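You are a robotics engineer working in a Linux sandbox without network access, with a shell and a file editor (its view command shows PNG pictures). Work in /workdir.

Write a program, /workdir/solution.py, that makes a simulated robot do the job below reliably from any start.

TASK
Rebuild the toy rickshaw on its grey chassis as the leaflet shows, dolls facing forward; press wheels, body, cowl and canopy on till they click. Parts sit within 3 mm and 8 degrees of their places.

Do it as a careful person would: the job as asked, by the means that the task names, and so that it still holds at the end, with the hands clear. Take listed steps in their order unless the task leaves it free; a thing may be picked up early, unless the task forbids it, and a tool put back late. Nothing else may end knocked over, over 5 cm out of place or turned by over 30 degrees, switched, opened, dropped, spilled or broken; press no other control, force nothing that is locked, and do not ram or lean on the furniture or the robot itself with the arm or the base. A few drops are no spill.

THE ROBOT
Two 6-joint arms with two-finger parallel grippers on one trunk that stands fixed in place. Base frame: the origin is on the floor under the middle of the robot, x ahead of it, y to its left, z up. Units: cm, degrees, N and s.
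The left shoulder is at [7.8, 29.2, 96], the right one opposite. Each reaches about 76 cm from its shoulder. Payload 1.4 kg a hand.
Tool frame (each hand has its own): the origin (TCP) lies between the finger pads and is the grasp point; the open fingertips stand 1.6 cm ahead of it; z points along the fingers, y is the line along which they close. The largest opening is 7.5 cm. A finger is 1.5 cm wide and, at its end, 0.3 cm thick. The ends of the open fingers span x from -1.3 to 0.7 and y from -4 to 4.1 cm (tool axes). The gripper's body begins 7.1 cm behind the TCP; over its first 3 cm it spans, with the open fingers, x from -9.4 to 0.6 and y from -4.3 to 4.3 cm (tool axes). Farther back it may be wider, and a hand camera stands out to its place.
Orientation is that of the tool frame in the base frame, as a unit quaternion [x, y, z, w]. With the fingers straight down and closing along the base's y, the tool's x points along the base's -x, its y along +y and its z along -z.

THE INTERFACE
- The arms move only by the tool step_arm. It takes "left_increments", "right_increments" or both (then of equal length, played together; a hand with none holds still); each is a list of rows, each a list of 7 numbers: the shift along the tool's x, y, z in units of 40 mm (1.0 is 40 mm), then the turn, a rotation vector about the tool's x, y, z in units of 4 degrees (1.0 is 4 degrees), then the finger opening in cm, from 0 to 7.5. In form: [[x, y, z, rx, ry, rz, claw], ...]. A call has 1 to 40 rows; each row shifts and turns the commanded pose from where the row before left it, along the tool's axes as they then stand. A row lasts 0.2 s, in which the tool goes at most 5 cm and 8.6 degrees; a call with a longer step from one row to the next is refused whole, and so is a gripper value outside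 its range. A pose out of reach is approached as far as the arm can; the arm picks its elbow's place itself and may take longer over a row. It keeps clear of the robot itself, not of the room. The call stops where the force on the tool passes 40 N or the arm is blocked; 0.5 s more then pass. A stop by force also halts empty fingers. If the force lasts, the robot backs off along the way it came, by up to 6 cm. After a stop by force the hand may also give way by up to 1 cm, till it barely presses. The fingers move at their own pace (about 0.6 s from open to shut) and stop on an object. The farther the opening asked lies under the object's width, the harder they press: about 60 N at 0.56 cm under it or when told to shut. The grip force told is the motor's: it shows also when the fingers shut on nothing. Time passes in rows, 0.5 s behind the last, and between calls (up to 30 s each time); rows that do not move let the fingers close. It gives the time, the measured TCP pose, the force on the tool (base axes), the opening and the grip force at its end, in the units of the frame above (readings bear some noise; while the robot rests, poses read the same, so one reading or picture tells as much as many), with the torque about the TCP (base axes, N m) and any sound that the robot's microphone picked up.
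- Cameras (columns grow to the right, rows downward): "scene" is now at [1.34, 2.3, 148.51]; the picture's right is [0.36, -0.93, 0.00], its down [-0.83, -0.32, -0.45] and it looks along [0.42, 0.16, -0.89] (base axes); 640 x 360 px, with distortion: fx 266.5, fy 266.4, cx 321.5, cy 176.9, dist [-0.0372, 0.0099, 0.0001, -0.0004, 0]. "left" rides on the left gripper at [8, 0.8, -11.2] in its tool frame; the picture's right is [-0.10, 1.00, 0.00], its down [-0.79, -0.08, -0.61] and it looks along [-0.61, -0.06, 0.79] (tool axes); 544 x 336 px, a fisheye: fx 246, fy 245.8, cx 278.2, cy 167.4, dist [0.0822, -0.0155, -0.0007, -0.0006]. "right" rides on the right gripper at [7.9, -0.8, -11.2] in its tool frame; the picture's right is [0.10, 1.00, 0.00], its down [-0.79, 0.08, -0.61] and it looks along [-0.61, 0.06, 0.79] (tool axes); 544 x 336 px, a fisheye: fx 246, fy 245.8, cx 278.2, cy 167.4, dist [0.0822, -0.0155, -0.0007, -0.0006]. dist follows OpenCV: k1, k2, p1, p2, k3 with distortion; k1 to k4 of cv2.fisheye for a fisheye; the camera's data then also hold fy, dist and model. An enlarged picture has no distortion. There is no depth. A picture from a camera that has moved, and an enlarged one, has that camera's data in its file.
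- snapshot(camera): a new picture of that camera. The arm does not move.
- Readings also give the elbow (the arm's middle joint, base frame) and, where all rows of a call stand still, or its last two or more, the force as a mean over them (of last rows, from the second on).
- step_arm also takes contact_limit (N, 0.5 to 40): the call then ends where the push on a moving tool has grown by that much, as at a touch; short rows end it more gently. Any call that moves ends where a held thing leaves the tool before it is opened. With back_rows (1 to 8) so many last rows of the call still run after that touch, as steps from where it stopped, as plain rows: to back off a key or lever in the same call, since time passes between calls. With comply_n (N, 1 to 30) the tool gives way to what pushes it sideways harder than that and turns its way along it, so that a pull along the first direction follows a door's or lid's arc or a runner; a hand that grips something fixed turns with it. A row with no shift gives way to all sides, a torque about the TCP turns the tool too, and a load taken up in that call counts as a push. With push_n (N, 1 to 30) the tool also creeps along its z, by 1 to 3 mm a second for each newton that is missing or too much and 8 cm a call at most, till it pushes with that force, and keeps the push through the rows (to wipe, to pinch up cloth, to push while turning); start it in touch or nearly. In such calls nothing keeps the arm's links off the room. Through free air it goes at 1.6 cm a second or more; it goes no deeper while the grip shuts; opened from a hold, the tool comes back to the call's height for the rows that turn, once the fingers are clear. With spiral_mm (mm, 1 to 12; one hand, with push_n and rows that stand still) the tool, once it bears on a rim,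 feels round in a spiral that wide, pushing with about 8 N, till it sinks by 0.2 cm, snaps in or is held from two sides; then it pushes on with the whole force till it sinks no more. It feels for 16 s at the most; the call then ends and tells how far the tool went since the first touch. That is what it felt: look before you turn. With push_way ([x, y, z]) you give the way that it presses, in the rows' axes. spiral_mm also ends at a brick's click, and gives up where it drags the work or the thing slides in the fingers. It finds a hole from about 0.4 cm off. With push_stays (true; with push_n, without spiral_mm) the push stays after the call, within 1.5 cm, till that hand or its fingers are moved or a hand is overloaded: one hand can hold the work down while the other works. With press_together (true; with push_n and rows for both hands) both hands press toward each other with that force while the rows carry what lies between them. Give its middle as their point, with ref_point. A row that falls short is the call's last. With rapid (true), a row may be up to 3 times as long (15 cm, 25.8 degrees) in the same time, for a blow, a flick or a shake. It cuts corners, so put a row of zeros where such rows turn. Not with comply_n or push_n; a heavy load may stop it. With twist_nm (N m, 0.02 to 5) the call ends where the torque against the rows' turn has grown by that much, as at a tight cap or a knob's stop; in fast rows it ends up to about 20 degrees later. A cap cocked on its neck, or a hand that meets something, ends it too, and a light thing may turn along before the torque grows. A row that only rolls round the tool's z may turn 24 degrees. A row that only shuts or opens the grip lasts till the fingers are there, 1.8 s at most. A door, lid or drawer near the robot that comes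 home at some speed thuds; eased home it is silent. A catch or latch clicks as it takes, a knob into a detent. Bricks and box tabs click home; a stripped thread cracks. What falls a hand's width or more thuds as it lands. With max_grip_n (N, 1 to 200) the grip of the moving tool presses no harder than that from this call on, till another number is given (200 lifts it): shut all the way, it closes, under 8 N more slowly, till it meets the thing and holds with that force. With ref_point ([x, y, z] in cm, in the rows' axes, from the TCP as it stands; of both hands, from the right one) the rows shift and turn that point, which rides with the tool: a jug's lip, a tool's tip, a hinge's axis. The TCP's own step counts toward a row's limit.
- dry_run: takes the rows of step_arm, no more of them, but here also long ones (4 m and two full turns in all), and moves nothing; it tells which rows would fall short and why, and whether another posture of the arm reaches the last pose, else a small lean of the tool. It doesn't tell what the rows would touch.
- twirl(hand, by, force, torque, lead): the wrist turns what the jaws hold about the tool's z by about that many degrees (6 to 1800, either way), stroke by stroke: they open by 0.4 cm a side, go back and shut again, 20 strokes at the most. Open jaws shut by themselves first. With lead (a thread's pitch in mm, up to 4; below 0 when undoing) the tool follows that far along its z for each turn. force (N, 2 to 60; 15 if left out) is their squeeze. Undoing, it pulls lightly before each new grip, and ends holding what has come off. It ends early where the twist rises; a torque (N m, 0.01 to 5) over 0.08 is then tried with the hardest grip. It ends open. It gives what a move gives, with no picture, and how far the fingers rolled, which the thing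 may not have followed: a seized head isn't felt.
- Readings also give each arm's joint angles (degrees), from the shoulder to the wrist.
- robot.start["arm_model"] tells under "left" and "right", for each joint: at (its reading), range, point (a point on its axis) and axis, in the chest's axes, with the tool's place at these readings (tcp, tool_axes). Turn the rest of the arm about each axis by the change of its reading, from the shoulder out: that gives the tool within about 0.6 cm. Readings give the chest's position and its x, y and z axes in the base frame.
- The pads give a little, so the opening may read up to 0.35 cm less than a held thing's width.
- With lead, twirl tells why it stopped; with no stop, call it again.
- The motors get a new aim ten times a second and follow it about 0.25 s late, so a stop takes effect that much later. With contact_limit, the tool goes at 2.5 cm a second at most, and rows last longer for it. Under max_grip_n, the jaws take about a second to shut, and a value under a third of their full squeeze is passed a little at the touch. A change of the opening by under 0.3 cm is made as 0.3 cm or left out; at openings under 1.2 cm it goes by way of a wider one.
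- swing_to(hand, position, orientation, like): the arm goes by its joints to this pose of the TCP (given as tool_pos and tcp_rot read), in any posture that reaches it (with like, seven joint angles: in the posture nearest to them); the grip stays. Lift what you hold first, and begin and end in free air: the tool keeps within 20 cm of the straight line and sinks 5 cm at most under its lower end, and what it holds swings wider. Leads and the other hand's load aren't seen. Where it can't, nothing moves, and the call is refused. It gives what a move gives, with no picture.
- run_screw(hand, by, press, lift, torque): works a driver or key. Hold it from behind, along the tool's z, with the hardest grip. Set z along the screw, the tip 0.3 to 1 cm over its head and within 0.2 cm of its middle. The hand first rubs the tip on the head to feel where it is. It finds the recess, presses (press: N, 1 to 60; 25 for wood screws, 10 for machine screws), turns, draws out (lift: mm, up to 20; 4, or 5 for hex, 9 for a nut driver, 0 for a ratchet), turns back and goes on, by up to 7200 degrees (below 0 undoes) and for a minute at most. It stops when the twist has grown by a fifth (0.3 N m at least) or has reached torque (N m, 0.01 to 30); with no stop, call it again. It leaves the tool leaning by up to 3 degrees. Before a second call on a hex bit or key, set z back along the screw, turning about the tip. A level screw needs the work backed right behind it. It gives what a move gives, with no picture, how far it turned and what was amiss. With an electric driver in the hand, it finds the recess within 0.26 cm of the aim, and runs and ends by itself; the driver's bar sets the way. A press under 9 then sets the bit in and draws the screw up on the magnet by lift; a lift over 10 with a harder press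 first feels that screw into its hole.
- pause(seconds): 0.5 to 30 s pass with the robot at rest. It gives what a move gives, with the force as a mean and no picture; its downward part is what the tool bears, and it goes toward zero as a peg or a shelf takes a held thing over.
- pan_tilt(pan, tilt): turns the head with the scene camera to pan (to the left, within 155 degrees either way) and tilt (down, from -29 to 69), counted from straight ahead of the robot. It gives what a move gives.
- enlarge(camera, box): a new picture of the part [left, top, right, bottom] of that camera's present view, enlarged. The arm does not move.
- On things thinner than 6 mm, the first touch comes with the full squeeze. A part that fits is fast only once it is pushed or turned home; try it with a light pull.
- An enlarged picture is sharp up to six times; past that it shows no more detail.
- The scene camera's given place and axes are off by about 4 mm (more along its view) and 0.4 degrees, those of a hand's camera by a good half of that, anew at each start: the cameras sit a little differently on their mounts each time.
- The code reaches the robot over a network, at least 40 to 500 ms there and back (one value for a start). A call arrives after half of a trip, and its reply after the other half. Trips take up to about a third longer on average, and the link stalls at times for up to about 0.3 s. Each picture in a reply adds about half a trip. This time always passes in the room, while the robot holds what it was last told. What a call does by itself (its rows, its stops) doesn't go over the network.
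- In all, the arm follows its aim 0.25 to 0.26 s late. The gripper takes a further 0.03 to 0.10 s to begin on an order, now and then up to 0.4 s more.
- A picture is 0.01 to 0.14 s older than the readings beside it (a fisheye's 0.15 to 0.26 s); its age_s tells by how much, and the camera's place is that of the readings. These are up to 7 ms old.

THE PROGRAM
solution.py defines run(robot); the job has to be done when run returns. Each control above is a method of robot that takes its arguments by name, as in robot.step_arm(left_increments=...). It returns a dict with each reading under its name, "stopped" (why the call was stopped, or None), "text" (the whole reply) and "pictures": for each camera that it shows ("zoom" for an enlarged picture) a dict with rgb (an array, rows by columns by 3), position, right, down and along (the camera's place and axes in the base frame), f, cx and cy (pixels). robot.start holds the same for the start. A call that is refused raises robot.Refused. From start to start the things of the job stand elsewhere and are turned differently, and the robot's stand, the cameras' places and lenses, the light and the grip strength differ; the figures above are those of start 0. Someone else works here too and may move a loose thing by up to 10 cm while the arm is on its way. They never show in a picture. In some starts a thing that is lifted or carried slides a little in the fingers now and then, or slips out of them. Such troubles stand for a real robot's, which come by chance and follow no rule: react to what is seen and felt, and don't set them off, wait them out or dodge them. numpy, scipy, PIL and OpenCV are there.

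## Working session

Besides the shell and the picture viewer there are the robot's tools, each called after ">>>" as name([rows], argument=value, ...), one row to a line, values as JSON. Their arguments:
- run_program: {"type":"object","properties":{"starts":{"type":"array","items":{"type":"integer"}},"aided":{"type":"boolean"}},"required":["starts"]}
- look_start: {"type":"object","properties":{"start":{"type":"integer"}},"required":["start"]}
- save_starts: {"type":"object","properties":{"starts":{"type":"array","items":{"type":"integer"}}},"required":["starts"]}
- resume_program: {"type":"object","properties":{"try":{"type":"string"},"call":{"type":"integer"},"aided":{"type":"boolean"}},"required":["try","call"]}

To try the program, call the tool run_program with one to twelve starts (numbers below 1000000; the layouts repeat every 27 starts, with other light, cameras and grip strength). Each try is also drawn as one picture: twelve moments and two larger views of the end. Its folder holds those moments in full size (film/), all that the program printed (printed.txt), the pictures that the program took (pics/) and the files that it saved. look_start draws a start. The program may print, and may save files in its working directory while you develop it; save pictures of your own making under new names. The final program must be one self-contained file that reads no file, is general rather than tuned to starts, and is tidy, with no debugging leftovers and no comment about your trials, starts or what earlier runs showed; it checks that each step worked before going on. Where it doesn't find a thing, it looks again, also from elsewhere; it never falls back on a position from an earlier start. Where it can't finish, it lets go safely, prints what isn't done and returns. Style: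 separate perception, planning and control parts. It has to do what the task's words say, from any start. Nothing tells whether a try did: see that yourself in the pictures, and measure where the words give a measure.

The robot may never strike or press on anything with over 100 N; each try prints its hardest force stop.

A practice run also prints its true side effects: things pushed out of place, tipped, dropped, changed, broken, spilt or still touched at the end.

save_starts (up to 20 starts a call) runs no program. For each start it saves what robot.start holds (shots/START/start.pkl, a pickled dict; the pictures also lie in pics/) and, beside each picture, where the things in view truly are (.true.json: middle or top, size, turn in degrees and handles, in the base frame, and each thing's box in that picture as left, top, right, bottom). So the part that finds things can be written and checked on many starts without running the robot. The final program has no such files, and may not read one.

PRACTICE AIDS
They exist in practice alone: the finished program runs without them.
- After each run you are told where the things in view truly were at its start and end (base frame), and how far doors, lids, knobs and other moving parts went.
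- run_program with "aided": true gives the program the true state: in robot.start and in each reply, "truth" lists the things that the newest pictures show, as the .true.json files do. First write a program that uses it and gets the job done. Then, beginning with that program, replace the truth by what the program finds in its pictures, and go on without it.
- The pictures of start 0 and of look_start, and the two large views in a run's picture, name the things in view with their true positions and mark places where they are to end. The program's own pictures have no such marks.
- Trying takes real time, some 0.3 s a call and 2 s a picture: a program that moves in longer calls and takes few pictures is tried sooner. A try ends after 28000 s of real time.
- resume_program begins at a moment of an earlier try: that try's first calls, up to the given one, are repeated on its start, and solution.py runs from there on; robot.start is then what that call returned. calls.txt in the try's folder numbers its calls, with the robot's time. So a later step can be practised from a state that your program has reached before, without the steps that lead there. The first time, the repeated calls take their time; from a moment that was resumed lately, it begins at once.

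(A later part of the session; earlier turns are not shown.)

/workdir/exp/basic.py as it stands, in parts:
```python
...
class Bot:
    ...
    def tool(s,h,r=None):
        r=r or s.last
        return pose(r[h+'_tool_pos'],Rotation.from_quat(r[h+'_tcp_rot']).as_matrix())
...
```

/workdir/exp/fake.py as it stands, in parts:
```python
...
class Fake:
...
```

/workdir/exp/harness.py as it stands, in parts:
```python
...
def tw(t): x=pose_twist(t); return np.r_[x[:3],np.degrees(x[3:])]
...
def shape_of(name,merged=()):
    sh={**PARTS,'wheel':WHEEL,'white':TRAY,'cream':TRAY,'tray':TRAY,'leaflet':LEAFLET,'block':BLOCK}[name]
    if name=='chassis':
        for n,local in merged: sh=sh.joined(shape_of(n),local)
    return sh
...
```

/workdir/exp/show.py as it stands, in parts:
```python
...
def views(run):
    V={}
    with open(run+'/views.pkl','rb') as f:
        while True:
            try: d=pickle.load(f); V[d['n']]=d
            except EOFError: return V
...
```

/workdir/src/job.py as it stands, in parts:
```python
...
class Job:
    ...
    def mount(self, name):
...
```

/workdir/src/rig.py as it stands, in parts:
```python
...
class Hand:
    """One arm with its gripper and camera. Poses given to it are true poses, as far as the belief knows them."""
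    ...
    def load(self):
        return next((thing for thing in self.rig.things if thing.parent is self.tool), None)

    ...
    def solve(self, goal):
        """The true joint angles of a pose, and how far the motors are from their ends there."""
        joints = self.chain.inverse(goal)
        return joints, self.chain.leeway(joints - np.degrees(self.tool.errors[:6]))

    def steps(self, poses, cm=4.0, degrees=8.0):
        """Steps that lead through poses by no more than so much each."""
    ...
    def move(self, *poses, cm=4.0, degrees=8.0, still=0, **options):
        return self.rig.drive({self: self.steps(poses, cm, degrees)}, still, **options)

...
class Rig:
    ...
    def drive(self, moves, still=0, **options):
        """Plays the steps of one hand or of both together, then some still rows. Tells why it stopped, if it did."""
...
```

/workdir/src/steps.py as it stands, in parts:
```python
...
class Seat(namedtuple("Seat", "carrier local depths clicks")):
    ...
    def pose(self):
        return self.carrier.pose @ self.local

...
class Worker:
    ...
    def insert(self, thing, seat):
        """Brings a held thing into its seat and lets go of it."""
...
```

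```bash
cd /workdir; cat > exp/lg.sh <<'EOF'
# lg.sh RUN_START [from to]  summary, or the full log between two calls
f=/workdir/runs/${1/_/_start}/log.txt
if [ -z "$2" ]; then echo "== $1"; grep -E "CHECKPOINT|PRINT|STOP|SOUND|MISSED|Error|END|CHEAT|  put |hand_over|pushed.*False" $f | sed -E 's/CHECKPOINT/CP/; s/ clock.*//; s/ +/ /g; s/ at \[.*//; s/ ag .*//; s/Trying to [^:]*://; s/PRINT/!!/' | cut -c1-${W:-70} | awk '{printf "%s%s",($1=="CP"?"\n":" |"),$0}' | cut -c1-${L:-600}; echo
else awk -v a=$2 -v b=$3 '{for(i=1;i<=NF&&i<5;i++) if($i ~ /^[0-9]+$/){n=$i;break}; if(n>=a&&n<=b) print}' $f | sed -E 's/ +/ /g; s/\[ /[/g; s/ \]/]/g' | cut -c1-${W:-170}; fi
EOF
for s in 11 13 7 0; do bash exp/lg.sh 017_$s; done
```

```text
== 017_11

CP look_around call 0
CP mount_wheel_1 call 2 | SOUND 44 snap
CP mount_wheel_2 call 48 | SOUND 81 snap
CP mount_wheel_3 call 85 | put 85 chassis right w 5.01 | SOUND 147 snap
CP mount_wheel_4 call 151 | STOP 199 stopped in row 1 (right hand): the arm was blocked; the comm | pushed 200 False | see 202 l wheel MISSED | see 203 r wheel MISSED | see 205 l wheel MISSED | see 206 r wheel MISSED | see 211 l wheel MISSED | STOP 248 stopped in row 1 (left hand): the force on the tool passed i | pushed 249 False | see 251 l wheel MISSED | see 252 r wheel MISSED | see 254 l wheel MISSED | see 260 l wheel MISSED | pushed 306 False | see 308 l wheel MISSED | see 309 r wheel MISSED | see 311 l wheel MISSED | see 312 r wheel MISSED | pushed 357 False | see 359 l wheel MISSED | se
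CP mount_wheel_4 call 460 | put 460 chassis right w 5.01 | see 486 l wheel MISSED | see 487 r wheel MISSED | see 489 l wheel MISSED | see 490 r wheel MISSED | pushed 535 False | see 537 l wheel MISSED | see 538 r wheel MISSED | see 540 l wheel MISSED | see 541 r wheel MISSED | pushed 586 False | see 588 l wheel MISSED | see 589 r wheel MISSED | see 591 l wheel MISSED | see 592 r wheel MISSED | pushed 634 False | see 636 l wheel MISSED | see 637 r wheel MISSED | see 639 l wheel MISSED | see 640 r wheel MISSED | pushed 682 False | see 684 l wheel MISSED | see 685 r wheel MISSED | see 687 l wheel
CP mount_wheel_4 call 788 | see 793 l wheel MISSED | see 794 r wheel MISSED | see 796 l wheel MISSED | see 797 r wheel MISSED | see 802 l wheel MISSED | see 803 r wheel MISSED | pushed 848 False | see 850 l wheel MISSED | see 851 r wheel MISSED | see 853 l wheel MISSED | see 854 r wheel MISSED | pushed 898 False | see 900 l wheel MISSED | see 901 r wheel MISSED | see 903 l wheel MISSED | see 904 r wheel MISSED | pushed 949 False | see 951 l wheel MISSED | see 952 r wheel MISSED | see 954 l wheel MISSED | see 955 r wheel MISSED | pushed 1000 False | see 1002 l wheel MISSED | see 1003 r wheel MI
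CP mount_wheel_4 call 1101 | see 1106 l wheel MISSED | see 1107 r wheel MISSED | see 1109 l wheel MISSED | see 1110 r wheel MISSED | see 1115 l wheel MISSED | pushed 1161 False | see 1163 l wheel MISSED | see 1164 r wheel MISSED | see 1166 l wheel MISSED | see 1167 r wheel MISSED | pushed 1212 False | see 1214 l wheel MISSED | see 1215 r wheel MISSED | see 1217 l wheel MISSED | see 1218 r wheel MISSED | pushed 1263 False | see 1265 l wheel MISSED | see 1266 r wheel MISSED | see 1268 l wheel MISSED | see 1269 r wheel MISSED | pushed 1314 False | see 1316 l wheel MISSED | see 1317 r wheel MISSED
CP mount_wheel_4 call 1423 | see 1428 l wheel MISSED | see 1429 r wheel MISSED | see 1431 l wheel MISSED | see 1432 r wheel MISSED | pushed 1477 False | see 1479 l wheel MISSED | see 1480 r wheel MISSED | see 1482 l wheel MISSED | see 1483 r wheel MISSED | pushed 1528 False | see 1530 l wheel MISSED | see 1531 r wheel MISSED | see 1533 l wheel MISSED | see 1534 r wheel MISSED | pushed 1579 False | see 1581 l wheel MISSED | see 1582 r wheel MISSED | see 1584 l wheel MISSED | see 1585 r wheel MISSED | pushed 1630 False | see 1632 l wheel MISSED | see 1633 r wheel MISSED | see 1635 l wheel MISSED
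CP mount_wheel_4 call 1733 | see 1738 l wheel MISSED | see 1739 r wheel MISSED | see 1741 l wheel MISSED | see 1742 r wheel MISSED | see 1746 l wheel MISSED | see 1747 r wheel MISSED | pushed 1788 False | see 1790 l wheel MISSED | see 1791 r wheel MISSED | see 1793 l wheel MISSED | see 1794 r wheel MISSED | pushed 1836 False | see 1838 l wheel MISSED | see 1839 r wheel MISSED | see 1841 l wheel MISSED | see 1842 r wheel MISSED | see 1847 l wheel MISSED | see 1848 r wheel MISSED | pushed 1893 False | see 1895 l wheel MISSED | see 1896 r wheel MISSED | see 1898 l wheel MISSED | see 1899 r wheel 
CP mount_wheel_4 call 2050 | see 2055 l wheel MISSED | see 2058 l chassis MISSED | see 2058 l wheel MISSED | see 2059 r wheel MISSED | pushed 2104 False | see 2106 l chassis MISSED | see 2106 l wheel MISSED | see 2107 r wheel MISSED | see 2109 l chassis MISSED | see 2109 l wheel MISSED | see 2110 r wheel MISSED | pushed 2155 False | see 2157 l chassis MISSED | see 2157 l wheel MISSED | see 2158 r wheel MISSED | see 2160 l chassis MISSED | see 2160 l wheel MISSED | see 2161 r wheel MISSED | pushed 2205 False | see 2207 l chassis MISSED | see 2207 l wheel MISSED | see 2208 r wheel MISSED | see 2

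== 017_13

CP look_around call 0
CP mount_wheel_1 call 2 | SOUND 54 snap
CP mount_wheel_2 call 58 | SOUND 96 snap
CP mount_wheel_3 call 100 | put 100 chassis right w 4.99 | SOUND 161 snap
CP mount_wheel_4 call 165 | pushed 201 False | STOP 208 stopped in row 1 (left hand): the force on the tool changed  | STOP 211 stopped in row 1 (left hand): the force on the tool changed  | pushed 215 False | STOP 219 stopped in row 3 (left hand): the force on the tool changed  | STOP 222 stopped in row 1 (left hand): the force on the tool changed  | STOP 225 stopped in row 1 (left hand): the force on the tool changed  | pushed 230 False | STOP 234 stopped in row 3 (left hand): the force on the tool changed  | pushed 244 False | STOP 248 stopped in row 3 (left hand): the force on the tool cha
CP mount_wheel_4 call 277 | SOUND 309 snap
CP stand_the_chassis_on_its_wheels call 313 | put 313 chassis right w 5.02
CP mount_the_body call 324 | see 326 l body MISSED |!! 326  the body is not where it was
CP mount_the_body call 326 | CHEAT find {'name': 'rear body', 'centre': [57.7, 34.1, 76.0], 'size' | see 330 l bench MISSED | see 342 r chassis MISSED | see 346 r chassis MISSED | see 349 r chassis MISSED | see 349 r body MISSED | SOUND 363 snap
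CP mount_the_cowl call 367 |!! 368  the right hand has no free way
CP mount_the_cowl call 368 | SOUND 406 snap
CP mount_the_seat call 410
CP mount_the_bench call 450 | see 452 l bench MISSED |!! 452  the bench is not where it was
CP mount_the_bench call 452 | CHEAT find {'name': 'rear bench', 'centre': [58.5, 24.5, 76.4], 'size | see 456 l passenger MISSED |!! 462  the bench was not gripped as planned
CP mount_the_bench call 462 | see 464 l passenger MISSED | STOP 492 stopped in row 2 (left hand): the force on the tool changed  | STOP 495 stopped in row 2 (left hand): the force on the tool changed  | STOP 498 stopped in row 2 (left hand): the force on the tool changed  | pushed 502 False
CP mount_the_handlebar call 532
CP mount_the_driver call 573 | put 583 driver right w 1.75 | see 607 r seat MISSED | see 610 r seat MISSED | see 616 r seat MISSED |!! 632  the driver does not sit right
CP mount_the_handlebar call 632
CP mount_the_passenger call 675 | see 677 l passenger MISSED |!! 677  the passenger is not where it was
CP mount_the_passenger call 677 | CHEAT find {'name': 'passenger doll', 'centre': [59.2, 16.5, 76.4], ' | put 689 passenger left w 1.78 | STOP 693 stopped in row 2 (left hand): the force on the tool changed  | see 698 l passenger MISSED |!! 698  the passenger is not where it was put
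CP mount_the_passenger call 698 | CHEAT find {'name': 'passenger doll', 'centre': [43.1, 14.5, 74.9], ' | see 702 l passenger MISSED |!! 702  the passenger is not where it was
CP mount_the_passenger call 702 | CHEAT find {'name': 'passenger doll', 'centre': [43.1, 14.5, 74.9], ' | see 706 l passenger MISSED |!! 706  the passenger is not where it was
CP mount_the_passenger call 706 | CHEAT find {'name': 'passenger doll', 'centre': [43.1, 14.5, 74.9], ' | see 710 l passenger MISSED |!! 710  the passenger is not where it was
CP mount_the_passenger call 710 | CHEAT find {'name': 'passenger doll', 'centre': [43.1, 14.5, 74.9], ' | see 714 l passenger MISSED |!! 714  the passenger is not where it was
CP mount_the_passenger call 714 | CHEAT find {'name': 'passenger doll', 'centre': [43.1, 14.5, 74.9], ' | see 718 l passenger MISSED |!! 718  the passenger is not where it was |!! 720 Not done: mount the passenger, mount the canopy, mount the suit |END 720 816.8 81

== 017_7

CP look_around call 0
CP mount_wheel_1 call 2 |!! 8  the chassis was not gripped as planned
CP mount_wheel_1 call 8 | see 10 r chassis MISSED |!! 10  the chassis is not where it was
CP mount_wheel_1 call 10 | CHEAT find {'name': 'rickshaw chassis', 'centre': [38.6, 5.7, 75.0],  | put 22 chassis right w 4.99 | see 57 l chassis MISSED | SOUND 85 snap
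CP mount_wheel_2 call 89 | SOUND 123 snap
CP mount_wheel_3 call 127 | put 127 chassis right w 4.98 | pushed 190 False | SOUND 218 snap
CP mount_wheel_4 call 222 | SOUND 267 snap
CP stand_the_chassis_on_its_wheels call 271 | put 271 chassis right w 5.03
CP mount_the_body call 281 | see 305 r chassis MISSED | pushed 311 False | pushed 322 False | pushed 338 False | pushed 358 False | STOP 375 stopped in row 1 (left hand): the force on the tool passed i | STOP 376 stopped in row 7 (left hand): the force on the tool passed i | pushed 376 False | see 378 l chassis MISSED | see 379 r chassis MISSED | see 381 l chassis MISSED | pushed 397 False |!! 398  the body does not go home
CP mount_the_body call 398 | SOUND 427 snap
CP mount_the_cowl call 431 | see 445 l chassis MISSED | see 449 l chassis MISSED | see 452 l chassis MISSED | SOUND 482 snap
CP mount_the_seat call 486
CP mount_the_bench call 528
CP mount_the_handlebar call 580 |!! 589  the handlebar was not gripped as planned
CP mount_the_handlebar call 589 | see 591 r handlebar MISSED |!! 591  the handlebar is not where it was
CP mount_the_handlebar call 591 | CHEAT find {'name': 'handlebar', 'centre': [43.8, -34.1, 74.9], 'size | see 595 r handlebar MISSED |!! 595  the handlebar is not where it was
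CP mount_the_handlebar call 595 | CHEAT find {'name': 'handlebar', 'centre': [43.8, -34.1, 74.9], 'size | see 599 r handlebar MISSED |!! 599  the handlebar is not where it was
CP mount_the_handlebar call 599 | CHEAT find {'name': 'handlebar', 'centre': [43.8, -34.1, 74.9], 'size | see 603 r handlebar MISSED |!! 603  the handlebar is not where it was
CP mount_the_handlebar call 603 | CHEAT find {'name': 'handlebar', 'centre': [43.8, -34.1, 74.9], 'size | see 607 r handlebar MISSED |!! 607  the handlebar is not where it was
CP mount_the_handlebar call 607 | CHEAT find {'name': 'handlebar', 'centre': [43.8, -34.1, 74.9], 'size | see 611 r handlebar MISSED |!! 611  the handlebar is not where it was |!! 613 Not done: mount the handlebar, mount the driver, mount the pass |END 613 745.7 65

== 017_0

CP look_around call 0
CP mount_wheel_1 call 2 | SOUND 57 snap
CP mount_wheel_2 call 61 |!! 73  the left hand has no free way
CP mount_wheel_2 call 73 | SOUND 106 snap
CP mount_wheel_3 call 110 | put 110 chassis right w 5.0 | STOP 149 stopped in row 2 (left hand): the force on the tool changed  | STOP 152 stopped in row 1 (left hand): the force on the tool changed  | SOUND 169 snap
CP mount_wheel_4 call 173 | pushed 209 False | STOP 213 stopped in row 3 (left hand): the force on the tool changed  | STOP 219 stopped in row 1 (left hand): the force on the tool changed  | pushed 225 False | STOP 229 stopped in row 3 (left hand): the force on the tool changed  | STOP 232 stopped in row 2 (left hand): the force on the tool changed  | pushed 240 False | STOP 244 stopped in row 3 (left hand): the force on the tool changed  | STOP 247 stopped in row 1 (left hand): the force on the tool changed  | STOP 250 stopped in row 1 (left hand): the force on the tool changed  | pushed 255 
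CP mount_wheel_4 call 286 | pushed 314 False | STOP 318 stopped in row 2 (left hand): the force on the tool changed  | STOP 321 stopped in row 1 (left hand): the force on the tool changed  | pushed 330 False | STOP 334 stopped in row 2 (left hand): the force on the tool changed  | STOP 337 stopped in row 1 (left hand): the force on the tool changed  | pushed 347 False | STOP 351 stopped in row 2 (left hand): the force on the tool changed  | STOP 354 stopped in row 1 (left hand): the force on the tool changed  | STOP 357 stopped in row 1 (left hand): the force on the tool changed  | pushed 362 
CP mount_wheel_4 call 392 | SOUND 429 snap
CP stand_the_chassis_on_its_wheels call 433 | put 433 chassis right w 5.0
CP mount_the_body call 447 | see 463 l chassis MISSED | pushed 478 False | STOP 489 stopped in row 1 (left hand): the force on the tool changed  | pushed 492 False | pushed 506 False | see 515 l chassis MISSED | STOP 525 stopped in row 1 (left hand): the force on the tool passed i | pushed 526 False | see 528 l chassis MISSED | see 531 l chassis MISSED | see 537 l chassis MISSED | pushed 547 False | see 549 l chassis MISSED | see 552 l chassis MISSED | see 558 l chassis MISSED | pushed 566 False |!! 567  the body does not go home
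CP mount_the_body call 567 | see 572 l chassis MISSED | see 573 r body MISSED | see 576 r body MISSED | see 580 r body MISSED | pushed 590 False | see 592 l chassis MISSED | see 593 r body MISSED | see 595 l chassis MISSED | see 596 r body MISSED | see 601 l chassis MISSED | see 602 r body MISSED | pushed 645 False | see 647 l chassis MISSED | see 648 r body MISSED | see 650 l chassis MISSED | see 656 l chassis MISSED | STOP 696 stopped in row 1 (left hand): the force on the tool passed i | pushed 697 False | see 699 l chassis MISSED | see 702 l chassis MISSED | pushed 748 False | see 750 l ch
CP mount_the_body call 837 | put 837 body left w 5.47 |!! 838  the left hand has no free way
CP mount_the_body call 838 | put 838 body left w 5.47 |!! 839  the left hand has no free way
CP mount_the_body call 839 | put 839 body left w 5.47 |!! 840  the left hand has no free way
CP mount_the_body call 840 | put 840 body left w 5.47 |!! 841  the left hand has no free way
CP mount_the_body call 841 | put 841 body left w 5.47 |!! 842  the left hand has no free way | put 842 body left w 5.47 | STOP 845 stopped in row 7 (left hand): the force on the tool changed  | see 850 l body MISSED |!! 852 Not done: mount the body, mount the cowl, mount the seat, mount |END 852 859.7 75
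```

```bash
cd /workdir; bash exp/lg.sh 017_11 160 185 | cut -c1-130; echo; bash exp/lg.sh 017_13 183 212| cut -c1-130; K=0.75 C=4 python exp/show.py 017_11 167 168 170 171 017_13 184 185 190 191 2>&1 | tail -1
```

```text
 see 161 r chassis ag 0.71 0.71 0.70 0.69 ext 37 sur 1.3 [-0. 0.02 -0. -0.28 -0.22 0.37]
 see 163 l chassis ag 0.63 0.65 0.63 0.65 ext 14 sur 3.7 [0.53 -0.34 -0.35 0.17 -1.31 -0.2]
 see 163 l wheel ag 0.96 ext 13 sur 0.3 [-0. -0.01 -0.01 0.3 -0.07 -0.05]
 see 164 r chassis ag 0.61 0.66 0.66 0.67 ext 24 sur 1.1 [-0.01 0.01 -0. -0.18 -0.03 0.08]
 see 164 r wheel ag 0.68 0.89 ext 8 sur 1.3 [-0.02 0.03 -0.05 -2.35 0.8 0.2]
 see 166 l chassis ag 0.85 ext 8 sur 0.5 [0.01 -0.01 -0.03 0.13 -0.15 -0.06]
 see 166 l wheel ag 0.99 ext 13 sur 1.0 [0.01 -0.01 0.02 0.86 -0.1 0.03]
 see 167 r chassis ag 0.63 0.69 0.70 0.68 ext 22 sur 0.7 [-0. 0. -0. -0.12 -0. 0.03]
 see 167 r wheel ag 0.81 0.83 0.84 0.83 ext 6 sur 1.1 [-0.03 -0.02 0.07 -0.25 0.13 0.02]
 see 172 l chassis ag 0.84 0.84 0.83 0.82 ext 9 sur 0.6 [0.01 0.01 -0.05 -0.01 0.04 -0.06]
 see 172 l wheel ag 0.99 ext 13 sur 0.5 [0. 0. -0. 0.22 -0.1 -0.01]
 see 173 r chassis ag 0.63 0.67 0.71 0.73 ext 22 sur 0.7 [-0.08 0.02 0.09 1.14 4.21 -0.65]
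 see 173 r wheel ag 0.82 0.86 0.86 0.86 ext 6 sur 2.0 [-0.04 -0.07 0.16 -0.18 -0.01 -0.03]
 push 177 wheel off [-0.09 -0.09 2.01 2.52 -0.39 -0.12]
 178 [-0.09 -0.09 1.97 3.14 -0.45 -0.21] F [-1.29 -0.58 -0.88]
 179 [-0.07 -0.02 1.87 3.17 -0.62 -0.5] F [-1.5 -0.19 -0.04]
 180 [-0.04 -0.02 1.81 3.68 -0.41 -0.51] F [-0.5 0.81 1.47]
 181 [-0.02 -0.05 1.72 4.12 -0.43 -0.29] F [-1.52 1.11 1.69]
 182 [-0.07 0.32 0.45 2.51 -0.71 -0.18] F [-0.89 0.79 1.37]
 183 [-0.09 0.36 0.43 3.63 -0.07 0.15] F [-0.43 -0.01 0.15]
 184 [-0.1 0.41 0.39 3.66 0.08 0.09] F [-0.67 0.23 0.69]
 185 [-0.1 0.41 0.4 3.72 -0.56 -0.2] F [-1.84 0.89 0.8]

 see 183 r chassis ag 0.72 0.67 0.66 0.66 ext 22 sur 1.2 [0. -0.01 0.02 0.03 -0.05 -0.09]
 see 183 r wheel ag 0.86 ext 5 sur 1.2 [-0.02 -0.04 0.07 0.02 -0.53 -0.05]
 see 188 l chassis ag 0.91 ext 10 sur 1.0 [0.03 0.01 -0.07 -0.11 0.12 -0.01]
 see 188 l wheel ag 1.00 ext 13 sur 0.5 [0. -0.01 0.01 0.2 -0.05 0.]
 see 189 r chassis ag 0.74 0.73 0.71 0.69 ext 22 sur 0.9 [-0. -0. 0.01 0.03 -0.01 -0.06]
 see 189 r wheel ag 0.81 0.82 0.78 0.78 ext 5 sur 1.8 [-0.02 -0.07 0.15 -0.06 -0.29 -0.11]
 push 192 wheel off [-0.05 -0.09 1.81 1.66 -0.13 0.04]
 193 [-0.02 -0.11 1.78 2.32 -0.35 -0.07] F [0.81 1.55 1.42]
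 194 [0.02 -0.07 1.73 2.67 -0.18 -0.22] F [0.36 0.69 0.42]
 195 [-0. -0.13 1.77 3.06 -0.5 -0.] F [0.54 1.14 2.18]
 196 [-0. -0.09 1.64 2.98 -0.48 -0.02] F [0.63 1.16 3.62]
 197 [0. -0.14 1.55 3.2 -0.63 -0.05] F [0.75 1.88 4.09]
 198 [0.08 -0.11 1.53 3.45 -0.59 -0.01] F [0.82 1.21 4.88]
 199 [0.06 -0.08 1.39 3.09 -0.72 0.09] F [0.21 2.63 6.9]
 200 [0.07 -0.1 1.29 3.01 -0.92 0.16] F [-0.89 2.57 8.51]
 201 [0.03 -0.07 1.79 4.03 -0.68 0.43] F [-0.8 1.05 2.14]
 pushed 201 False
 see 203 l chassis ag 0.80 0.86 0.85 0.86 ext 9 sur 1.5 [0.06 0.11 0.1 -0.14 0.39 0.18]
 see 203 l wheel ag 0.99 ext 12 sur 0.3 [0. 0.02 -0.01 0.25 -0.04 -0.]
 see 204 r chassis ag 0.74 0.76 0.72 0.69 ext 22 sur 1.0 [-0.01 0. 0. 0.08 0.01 -0.31]
 see 204 r wheel ag 0.53 0.61 0.75 0.75 ext 4 sur 2.5 [-0.04 -0.13 0.36 -2.17 0.75 0.02]
 see 206 l chassis ag 0.80 0.84 0.85 0.48 ext 8 sur 1.2 [-0.05 0.08 0.11 -0.14 0.45 0.29]
 see 206 l wheel ag 0.81 0.88 0.94 ext 13 sur 0.6 [0.02 0.14 -0.22 2.41 -0.36 0.05]
 see 207 r chassis ag 0.76 0.75 0.73 0.71 ext 22 sur 0.6 [-0. -0. 0. 0.06 0.01 -0.06]
 see 207 r wheel ag 0.67 0.81 0.79 0.79 ext 4 sur 1.7 [-0.03 -0.11 0.35 -2.06 0.28 -0.14]
 STOP 208 stopped in row 1 (left hand): the force on the tool changed by as much as was asked; the commanded pose now lies on the 
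 see 209 l chassis ag 0.84 0.81 0.88 0.50 ext 10 sur 1.3 [0.1 -0.04 -0. 0.28 -0.29 -0.22]
 see 209 l wheel ag 0.92 ext 13 sur 1.2 [0. 0. -0.09 0.53 -0.16 -0.01]
 see 210 r chassis ag 0.78 0.76 0.75 0.68 ext 22 sur 0.4 [-0. -0. -0. 0.03 0.01 -0.03]
 see 210 r wheel ag 0.69 0.76 0.79 0.73 ext 6 sur 3.4 [-0.02 0.15 -0.32 -0.86 0.44 0.04]
 STOP 211 stopped in row 1 (left hand): the force on the tool changed by as much as was asked; the commanded pose now lies on the 
 push 211 wheel off [0.01 -0.4 2.19 -1.37 -1.65 0.84]
 212 [0.07 -0.38 2.1 -1.39 -1.9 0.8] F [-0.41 -1.49 2.29]
ValueError: 168 is not in list
```

```bash
cd /workdir; K=0.75 C=4 python exp/show.py 017_11 163 164 172 173 017_13 188 189 209 210 2>&1 | tail -1; bash exp/lg.sh 017_11 151 160 | cut -c1-150;  bash exp/lg.sh 017_11 100 115 | grep -E "take|grip"; sed -n '160,178p' runs/017_start11/calls.txt | cut -c1-100 | head -8
```

```text
 SEATED 151 wheel seen [0.16 -0.06 -0.26 2.49 1.66 0.5] truth ([32.0, 11.2, 84.7], -120.0, 30) ([25.3, 13.4, 83.0], -30.0, 63) rel 
CHECKPOINT mount_wheel_4 call 151 clock 199.3 cpu 9
 take 151 wheel left w 3.4 at [0. 0.27 0.25] z [0. 0. -1.] x [0. -1. 0.] 
 see 153 l wheel ag 0.94 ext 17 sur 2.5 [-0.51 0. 0.03 0.17 0.18 -0.]
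 see 155 l wheel ag 0.98 ext 17 sur 0.7 [-0.04 -0.02 0.01 0.21 -0.02 0.02]
 grip 157 left 0 -> 3.27 52.4 [-0.3 -0.5 0.9]
 see 159 l wheel ag 0.98 ext 15 sur 1.1 [0. -0.03 -0.04 1.72 -0.16 0.05]
 grip 102 right 0 -> 4.92 51.8 [1.1 1.3 1.2]
 take 104 wheel left w 3.4 at [0. 0.27 0.25] z [0. 0. -1.] x [0. -1. 0.] 
 grip 112 left 0 -> 3.27 52.0 [1.3 0. 0.5]
160 217.3 s step_arm
161 217.6 s enlarge
162 221.9 s step_arm
163 222.2 s enlarge
164 222.8 s enlarge
165 224.8 s step_arm
166 225.1 s enlarge
167 225.6 s enlarge
```

View /tmp/a.png

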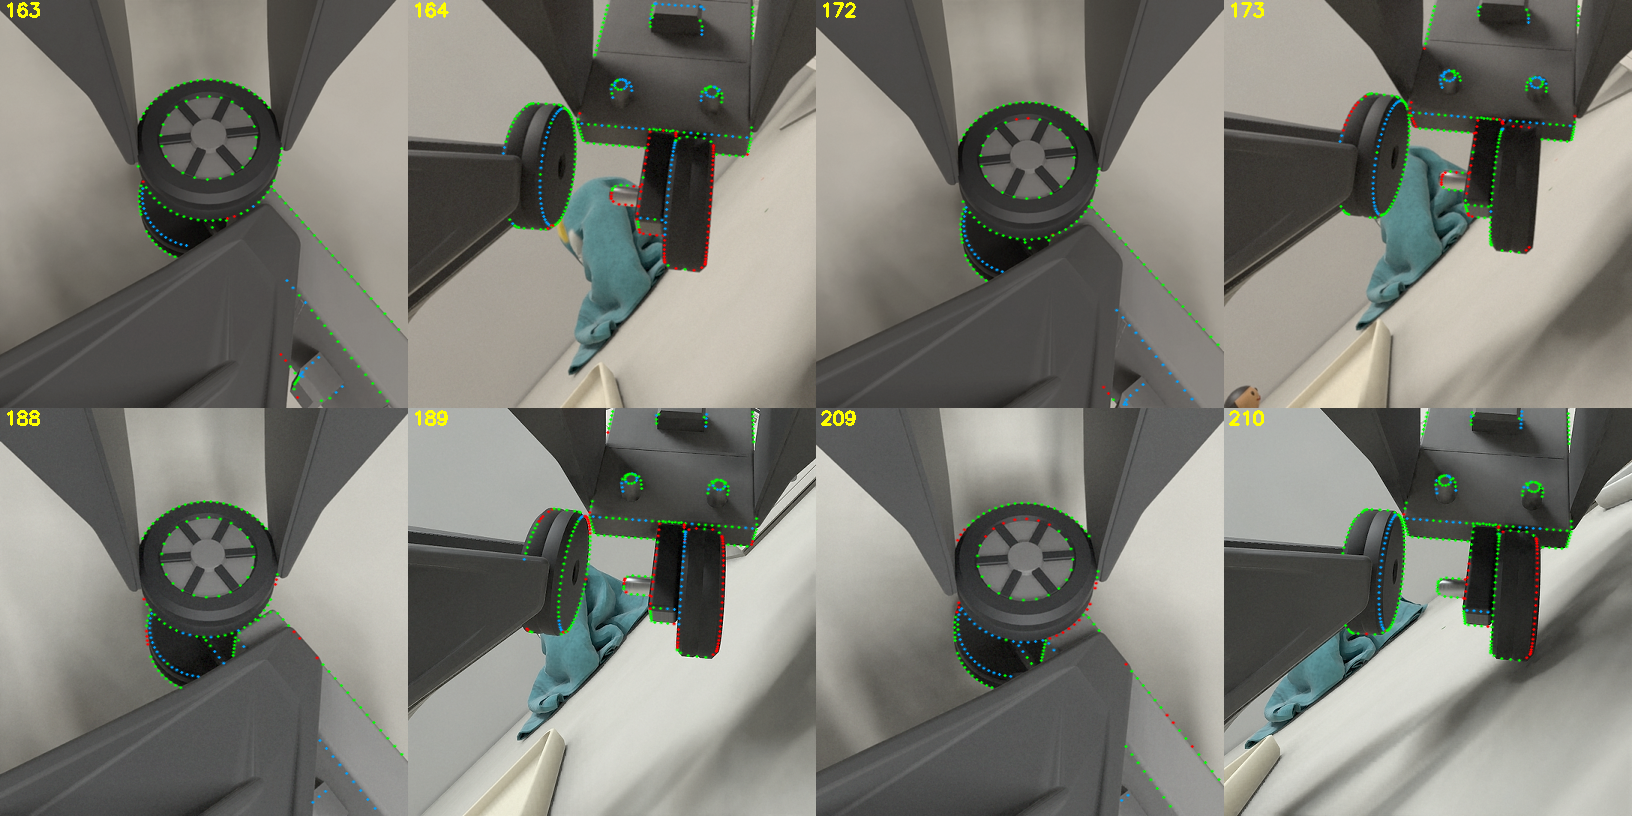

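```bash
cd /workdir; W=110 bash exp/lg.sh 017_0 460 478; K=0.75 C=4 python exp/show.py 017_0 462 463 465 466 017_7 295 298 304 305 2>&1 | tail -1; W=110 bash exp/lg.sh 017_7 293 311 | grep -v "^ [0-9]"
```

```text
 view 460 right True [6.81 -19.98 101.87]
 see 461 r chassis ag 0.83 0.83 0.84 0.83 ext 45 sur 1.9 [0.01 -0.1 -0.25 -1.44 0.85 -0.52]
 see 463 l chassis MISSED ag 0.23 0.39 0.53 0.56 ext 12 sur 1.2 [-0. -0. 0. -0. -0. 0.]
 see 463 l body ag 0.97 ext 38 sur 0.4 [0. -0. 0.02 -0.13 0.17 -0.04]
 see 464 r chassis ag 0.72 0.71 0.71 0.72 ext 37 sur 1.0 [-0.04 -0.04 0. -0.36 0.06 -0.02]
 see 464 r body hidden ag 0.00 ext 1 sur 0.0 [0. 0. 0. -0. -0. -0.]
 see 466 l chassis ag 0.50 0.50 0.55 0.64 ext 8 sur 1.4 [0.34 -0.21 -0.33 0.1 1.62 -0.75]
 see 466 l body ag 0.96 ext 41 sur 0.2 [-0. 0. 0. -0.02 0.01 -0.02]
 see 467 r chassis ag 0.67 0.68 0.67 0.67 ext 37 sur 1.3 [-0.36 0.16 0.1 -0.69 -0.71 0.66]
 see 467 r body hidden ag 0.00 ext 1 sur 0.9 [-0. 0. -0. -0. -0. -0.]
 see 469 l chassis ag 0.67 0.73 0.65 0.17 ext 7 sur 0.9 [0.03 -0.07 0. -0. 0.02 -0.16]
 see 469 l body ag 0.96 ext 41 sur 0.2 [0. 0. 0. -0.02 -0.01 -0.01]
 see 470 r chassis ag 0.39 0.64 0.65 0.70 ext 37 sur 2.5 [-0.26 -0.09 0.3 -0.32 -0.17 1.73]
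 see 470 r body hidden ag 0.00 ext 1 sur 0.0 [0. -0. 0. -0. -0. -0.]
 push 474 body off [-0.27 0.06 1.16 0.29 0.49 -0.33]
 475 [-0.3 0.04 1.12 0.06 0.57 -0.22] F [1.91 -0.55 1.64]
 476 [-0.31 -0.01 1.11 -0.02 0.65 -0.21] F [3.18 0.64 6.35]
 477 [-0.39 -0.04 1.03 -0.18 0.81 -0.18] F [3.27 -0.55 9.01]
 478 [-0.37 -0.01 1.09 -0.24 0.56 -0.1] F [0.64 -0.41 -0.63]
 pushed 478 False
ValueError: 462 is not in list
 view 294 right True [17.31 -8.22 86.94]
 see 295 r chassis ag 0.73 0.75 0.76 0.77 ext 77 sur 4.8 [0.49 -0.01 -0.95 -0.03 1.09 -1.16]
 see 297 l chassis ag 0.71 0.69 0.69 0.65 ext 19 sur 3.7 [-0.02 -0.66 -0.26 -0.91 0.56 0.24]
 see 297 l body ag 0.93 ext 39 sur 0.2 [0.01 0. -0. -0.05 0. 0.01]
 see 298 r chassis ag 0.73 0.77 0.77 0.77 ext 44 sur 0.7 [0. -0.01 0. 0.12 0.03 -0.03]
 see 298 r body ag 0.86 ext 31 sur 3.2 [-0.1 -0.05 0.05 0.4 -0.83 0.2]
 see 300 l chassis ag 0.59 0.57 0.61 0.74 ext 22 sur 1.3 [0.01 -0.11 -0.12 0.9 -0.79 -0.02]
 see 300 l body ag 0.93 ext 42 sur 0.5 [0. 0. -0. 0. 0.05 -0.03]
 see 301 r chassis ag 0.76 0.76 0.77 0.79 ext 32 sur 1.0 [0.09 -0.09 0.12 -0.82 0.56 -0.63]
 see 301 r body ag 0.80 0.80 0.81 0.80 ext 32 sur 2.2 [-0.11 0.02 -0.11 1.07 -0.55 0.5]
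 see 304 l chassis ag 0.28 0.32 0.26 0.94 ext 19 sur 1.5 [-0.14 0.04 0.72 0.1 -8.1 0.39]
 see 304 l body ag 0.93 ext 40 sur 0.5 [0. 0. -0. -0. 0.02 -0.02]
 see 305 r chassis MISSED ag 0.43 0.44 0.41 0.40 ext 32 sur 1.4 [-0. -0. 0. -0. -0. 0.]
 see 305 r body ag 0.89 ext 32 sur 2.8 [-0.16 0.03 0.3 0.36 -2.32 0.05]
 push 306 body off [-0.26 0.2 1.13 0.78 0.72 0.06]
 pushed 311 False
```

```bash
cd /workdir; K=0.75 C=4 python exp/show.py 017_0 461 463 464 470 017_7 297 298 304 305 2>&1 | tail -1
```

```text
(no output)
```

View /tmp/a.png

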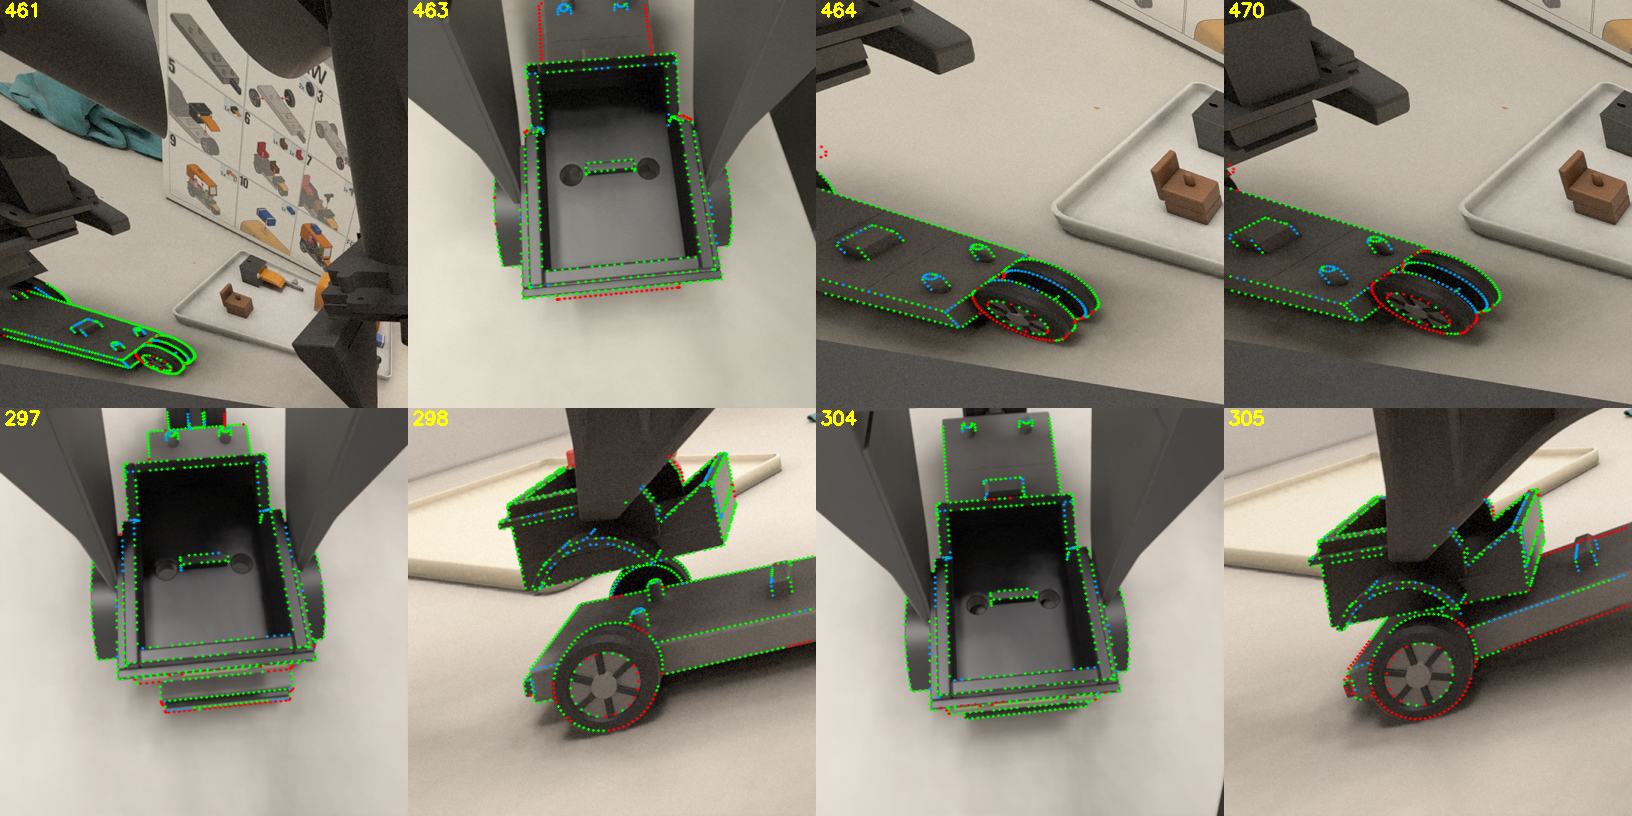

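```bash
cd /workdir; W=90 bash exp/lg.sh 017_7 306 311 | grep -v see; W=90 bash exp/lg.sh 017_7 414 428 | grep -v see;  cd exp; python - <<'EOF'
from show import *
for r,ns in(('7',(297,298,300,301,304,305)),):
    V=views('/workdir/runs/017_start'+r)
    for n in ns:
        P=dict(V[n]['placed']); T={t['name']:t for t in V[n]['truth']}
        print(n,tw(inv(P['chassis']@BODY_AT)@P['body']),[(T[k]['centre'],T[k]['yaw'],T[k]['tilt']) for k in('rickshaw chassis','rear body') if k in T])
EOF
ls ../runs/017_start0 | grep -v state; sed -n '458,461p' ../runs/017_start0/calls.txt
```

```text
 push 306 body off [-0.26 0.2 1.13 0.78 0.72 0.06]
 307 [-0.31 0.19 1.06 0.8 0.88 0.] F [0.09 -0.87 4.41]
 308 [-0.3 0.13 1. 0.7 1.07 0.07] F [0.91 -1.17 5.71]
 309 [-0.37 0.14 0.94 0.79 1.13 0.05] F [1.31 -1.84 6.45]
 310 [-0.51 0.07 0.75 0.36 1.41 0.11] F [0.79 -1.42 8.54]
 311 [-0.68 0.03 0.83 0.18 1.71 0.17] F [0.66 -0.99 -0.31]
 pushed 311 False
 push 417 body off [-0.06 -0.02 0.94 -0.02 -0.16 0.04]
 418 [-0.02 0. 0.88 -0.12 -0.22 0.04] F [-0.68 0.88 0.22]
 419 [0.03 0.04 0.71 -0.02 -0.16 0.04] F [-0.01 0.89 0.03]
 420 [-0.05 0.02 0.6 -0.02 -0.16 0.04] F [-0.01 1.58 -0.35]
 421 [-0. -0.05 0.32 -0.12 -0.22 0.05] F [0.22 0.01 -0.2]
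 422 [-0.01 -0. 0.14 -0.01 -0.16 0.2] F [-0.1 0.61 3.42]
 423 [-0.04 0.01 0.1 0.08 -0.1 0.19] F [1.91 0.15 4.31]
 424 [-0.09 -0.05 0.05 0.02 -0.01 0.19] F [1.45 0.52 6.92]
 425 [-0.09 -0.01 0.01 0.12 0.05 0.19] F [1.54 -0.46 8.19]
 426 [-0.08 0. -0.08 0.3 0.18 0.12] F [1.53 0.36 10.72]
 SOUND 427 snap
 427 [-0.12 0.06 -0.2 0.59 0.36 0.09] F [2.02 -1.4 13.17]
 428 [-0.24 0.05 0.01 0.75 0.73 -0.02] F [0.93 0.45 3.12]
 pushed 428 True
297 [ 0.16  0.54  2.75  0.67 -1.11 -0.01] [([36.9, 6.8, 76.0], -60.0, 0), ([35.3, 10.7, 80.5], -60.0, 2)]
298 [ 0.1   0.52  2.79  0.95 -1.81  0.16] [([36.9, 6.8, 76.0], -60.0, 0), ([35.3, 10.7, 80.5], -60.0, 2)]
300 [ 0.04  0.22  1.42 -0.71  1.18 -0.33] [([36.9, 6.8, 76.0], -60.0, 0), ([35.0, 10.5, 79.0], -61.0, 1)]
301 [ 0.02  0.16  1.28  0.36  0.25 -0.14] [([36.9, 6.8, 76.0], -60.0, 0), ([35.0, 10.5, 79.0], -61.0, 1)]
304 [-0.16  0.19  1.08  0.6   9.02 -0.52] [([36.7, 7.1, 76.7], -60.0, 9), ([34.7, 11.0, 78.9], -61.0, 1)]
305 [-0.17  0.18  1.13  0.95  8.74 -0.48] [([36.7, 7.1, 76.7], -60.0, 9), ([34.7, 11.0, 78.9], -61.0, 1)]
calls.txt
film
film.png
log.txt
pics
printed.txt
solution.py
views.pkl
458 478.7 s step_arm
459 484.1 s step_arm
460 488.3 s step_arm
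461 488.4 s enlarge
```

```bash
cd /workdir; cat > exp/t_short.py <<'EOF'
from harness import *
def main(robot):
    rig=Rig(robot); h=rig.hands[1]
    def rows(steps): return [[*r,7.0] for r in (np.array(steps)/ROW_UNITS).tolist()]
    t0=h.tool.pose
    for p in ((20,-10,100),(12,-3,100),(8,-12,92),(20,-20,78)):
        g=pose(p,t0[:3,:3]); st=h.steps([g])
        r=robot.dry_run(right_increments=rows(st)); print(p,h.solve(g)[1].round(),len(st),{k:v for k,v in r.items() if k not in rig.reply or k in('text','stopped')})
    g=pose((10,-3,100),t0[:3,:3]); s=h.move(g); print(s,h.tool.read[:3,3],rig.reply['text'][:700])
    s=rig.drive({h:[np.array([-3.,0,0,0,0,0])]},2); print(s,h.tool.read[:3,3],rig.reply['text'][:200])
    s=rig.drive({h:[np.array([-3.,0,0,0,0,0])]},2); print(s,h.tool.read[:3,3])
    s=h.move(t0); print(s,h.tool.read[:3,3],t0[:3,3])
EOF
cat > solution.py <<'EOF'
import sys
sys.path.insert(0, '/workdir/exp')
import t_short


def run(robot):
    t_short.main(robot)
EOF
```

```text
(no output)
```

>>> run_program(starts=[0], aided=true)

```text
start 0: the program ran to its end; ended at 9 s after 8 calls; force stops 0; side effects: none; picture: runs/018_start0/film.png
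truly, at the start (base frame, cm): rickshaw chassis middle [34.5, 14.9, 75.0], turned -17.0 degrees; rear bench middle [48.3, 48.0, 76.4], turned -82.0 degrees; passenger doll middle [49.4, 40.1, 76.4], turned -82.0 degrees; driver seat middle [39.2, 0.0, 76.0], turned -91.0 degrees; driver doll middle [34.3, -22.9, 76.4], turned 77.0 degrees; handlebar middle [52.2, -5.7, 74.9], turned -90.0 degrees; toy suitcase middle [43.2, -23.0, 75.2], turned 90.0 degrees; rickshaw wheel middle [36.7, 57.9, 74.9], turned -82.0 degrees; rickshaw wheel middle [37.7, 51.0, 74.9], turned -82.0 degrees; rickshaw wheel middle [38.7, 44.0, 74.9], turned -82.0 degrees; rickshaw wheel middle [39.8, 37.1, 74.9], turned -82.0 degrees; rear body middle [46.8, 57.5, 76.0], turned -82.0 degrees; front cowl middle [49.4, -1.5, 75.7], turned -91.0 degrees; rickshaw canopy middle [49.1, -17.0, 77.6], turned -91.0 degrees; white parts tray middle [44.2, -11.2, 74.8], turned -91.0 degrees; cream parts tray middle [44.0, 48.4, 74.7], turned -82.0 degrees
truly, at the end (base frame, cm): rickshaw chassis middle [34.5, 14.9, 75.0], turned -17.0 degrees; rear bench middle [48.3, 48.0, 76.4], turned -82.0 degrees; passenger doll middle [49.4, 40.1, 76.4], turned -82.0 degrees; driver seat middle [39.2, 0.0, 76.0], turned -91.0 degrees; driver doll middle [34.3, -22.9, 76.4], turned 77.0 degrees; handlebar middle [52.2, -5.7, 74.9], turned -90.0 degrees; toy suitcase middle [43.2, -23.0, 75.2], turned 90.0 degrees; rickshaw wheel middle [36.7, 57.9, 74.9], turned -82.0 degrees; rickshaw wheel middle [37.7, 51.0, 74.9], turned -82.0 degrees; rickshaw wheel middle [38.7, 44.0, 74.9], turned -82.0 degrees; rickshaw wheel middle [39.8, 37.1, 74.9], turned -82.0 degrees; rear body middle [46.8, 57.5, 76.0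], turned -82.0 degrees; front cowl middle [49.4, -1.5, 75.7], turned -91.0 degrees; rickshaw canopy middle [49.1, -17.0, 77.6], turned -91.0 degrees; white parts tray middle [44.2, -11.2, 74.8], turned -91.0 degrees; cream parts tray middle [44.0, 48.4, 74.7], turned -82.0 degrees
(20, -10, 100) 8.0 9 {'stopped': None, 'text': 'every row is in reach', 'every row is in reach': ''}
(12, -3, 100) 7.0 11 {'stopped': None, 'text': 'every row is in reach', 'every row is in reach': ''}
(8, -12, 92) 24.0 10 {'stopped': None, 'text': 'every row is in reach', 'every row is in reach': ''}
(20, -20, 78) 27.0 8 {'stopped': None, 'text': 'every row is in reach', 'every row is in reach': ''}
None [ 9.63 -3.24 99.88] clock: 3.5
left_tool_pos: [28.35, 17.66, 101.42]
left_tcp_rot: [0.001, 1.0, -0.002, 0.0]
left_contact_force: [0.9, -0.3, 0.4]
left_moment: [-0.02, 0.01, -0.02]
left_width: 7.49
left_gripper_force: 0.0
left_joint angles: [24.7, 5.2, 0.0, 91.3, 83.4, 89.9, 24.6]
left_elbow: [10.0, 28.18, 122.3]
right_tool_pos: [9.63, -3.24, 99.88]
right_tcp_rot: [0.0, 1.0, -0.001, -0.004]
right_contact_force: [0.0, -1.0, 0.0]
right_moment: [0.03, -0.02, 0.0]
right_width: 7.49
right_gripper_force: 0.1
right_joint angles: [73.0, 1.9, 0.0, 98.5, 79.8, 89.6, 73.0]
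right_elbow: [6.79, -27.32, 122.39]
right joints allow a turn about the tool's z of: [40.0, -200.0]
chest position: [-0.01, -0.01, 96.01]
chest axes: [[
None [12.63 -3.3  99.87] clock: 4.8
left_tool_pos: [28.35, 17.66, 101.42]
left_tcp_rot: [0.001, 1.0, -0.002, 0.0]
left_contact_force: [0.2, 0.1, -0.2]
left_mean force: [-0.16, -0.01, -0.07]
left_moment: [0.01, -0.03, 0.0]
lef
None [ 15.76  -3.05 100.03]
None [ 29.3  -41.39  95.79] [ 28.94 -41.61  95.6 ]
```

```bash
cd /workdir/exp; python - <<'EOF'
from show import *
import fake
run='/workdir/runs/017_start0'; V=views(run)
job=pickle.load(open(run+'/state_447.pkl','rb'))
for t in job.rig.things: t.shape=shape_of(t.name,job.merged)
rig=job.rig; h=rig.hands[1]
print('before',h.joints,h.tool.pose[:3,3],h.chain.limits.T)
t=V[461]['camera']@inv(h.camera.local); print(t[:3,3],t[:3,2],h.solve(t))
P=dict(V[461]['placed']); print('left',(V[461]['camera']@P['tool_left'])[:3,3],'chassis',(V[461]['camera']@P['chassis'])[:3,3], 'was',job.chassis.pose[:3,3])
r=fake.Fake(0); r.rig=rig; r.r.update(rig.reply); r.T={x.side:x.tool.read for x in rig.hands}; rig.robot=r
job.eyes.measure=lambda hand,things,*a,**k:[True]*len(things)
W=job.worker; ci=W.close_in
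def close_in(thing,step): r.want=step.width; ci(thing,step)
W.close_in=close_in
m0=Hand.move
def move(s,*p,**k):
    if s.side=='right': print('move',len(p),[ (s.solve(x)[0].round(),x[:3,3].round()) for x in p[::max(1,len(p)//8)]],p[-1][:3,3])
    return m0(s,*p,**k)
Hand.move=move
W.insert=lambda *a:sys.exit()
job.mount('body')
EOF
```

```text
before [ 60.48  58.69  63.83  74.98  96.29 -18.66] [27.2   0.87 80.14] [[-148.  -88.    2.  -88.    2. -118.]
 [ 173.  118.  175.   88.  178.  118.]]
[ 13.44 -25.94  91.33] [-0.11 -0.44 -0.89] (array([ 37.88, -12.7 , 136.87,  77.48, 106.5 ,  52.84]), np.float64(12.601029092990828))
left [28.38  8.4  83.  ] chassis [28.58 11.59 75.06] was [28.52 11.39 74.96]
move 60 [(array([ 59.,  58.,  65.,  75.,  96., -19.]), array([28.,  0., 81.])), (array([ 51.,  50.,  70.,  75.,  95., -18.]), array([31., -4., 84.])), (array([ 42.,  43.,  75.,  75.,  95., -17.]), array([33., -8., 87.])), (array([ 34.,  35.,  81.,  75.,  94., -16.]), array([ 35., -13.,  90.])), (array([ 26.,  28.,  86.,  75.,  93., -15.]), array([ 35., -18.,  92.])), (array([ 17.,  20.,  91.,  75.,  92., -14.]), array([ 34., -23.,  94.])), (array([  9.,  13.,  97.,  75.,  92., -14.]), array([ 33., -27.,  96.])), (array([  0.,   6., 102.,  75.,  91., -13.]), array([ 30., -31.,  97.])), (array([ -8.,  -2., 107.,  75.,  90., -12.]), array([ 27., -34.,  98.]))] [ 25.99 -35.01  98.  ]
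move 117 [(array([-12.,  -5., 109.,  76.,  90., -12.]), array([ 26., -35.,  98.])), (array([  8.,  -8., 120.,  77.,  97.,  14.]), array([ 21., -29.,  95.])), (array([ 28., -10., 130.,  78., 103.,  40.]), array([ 16., -26.,  93.])), (array([ 48., -13., 141.,  79., 110.,  66.]), array([ 12., -26.,  90.])), (array([ 64., -12., 148.,  65., 118.,  82.]), array([ 13., -24.,  86.])), (array([ 78.,  -7., 153.,  37., 129.,  90.]), array([ 16., -16.,  82.])), (array([ 91.,  -3., 157.,  10., 139.,  98.]), array([15., -6., 82.])), (array([103.,   2., 161., -18., 148., 104.]), array([11., -0., 85.])), (array([ 92.,  14., 161., -40., 141.,  91.]), array([15.,  2., 83.]))] [16.21  2.77 82.62]
```

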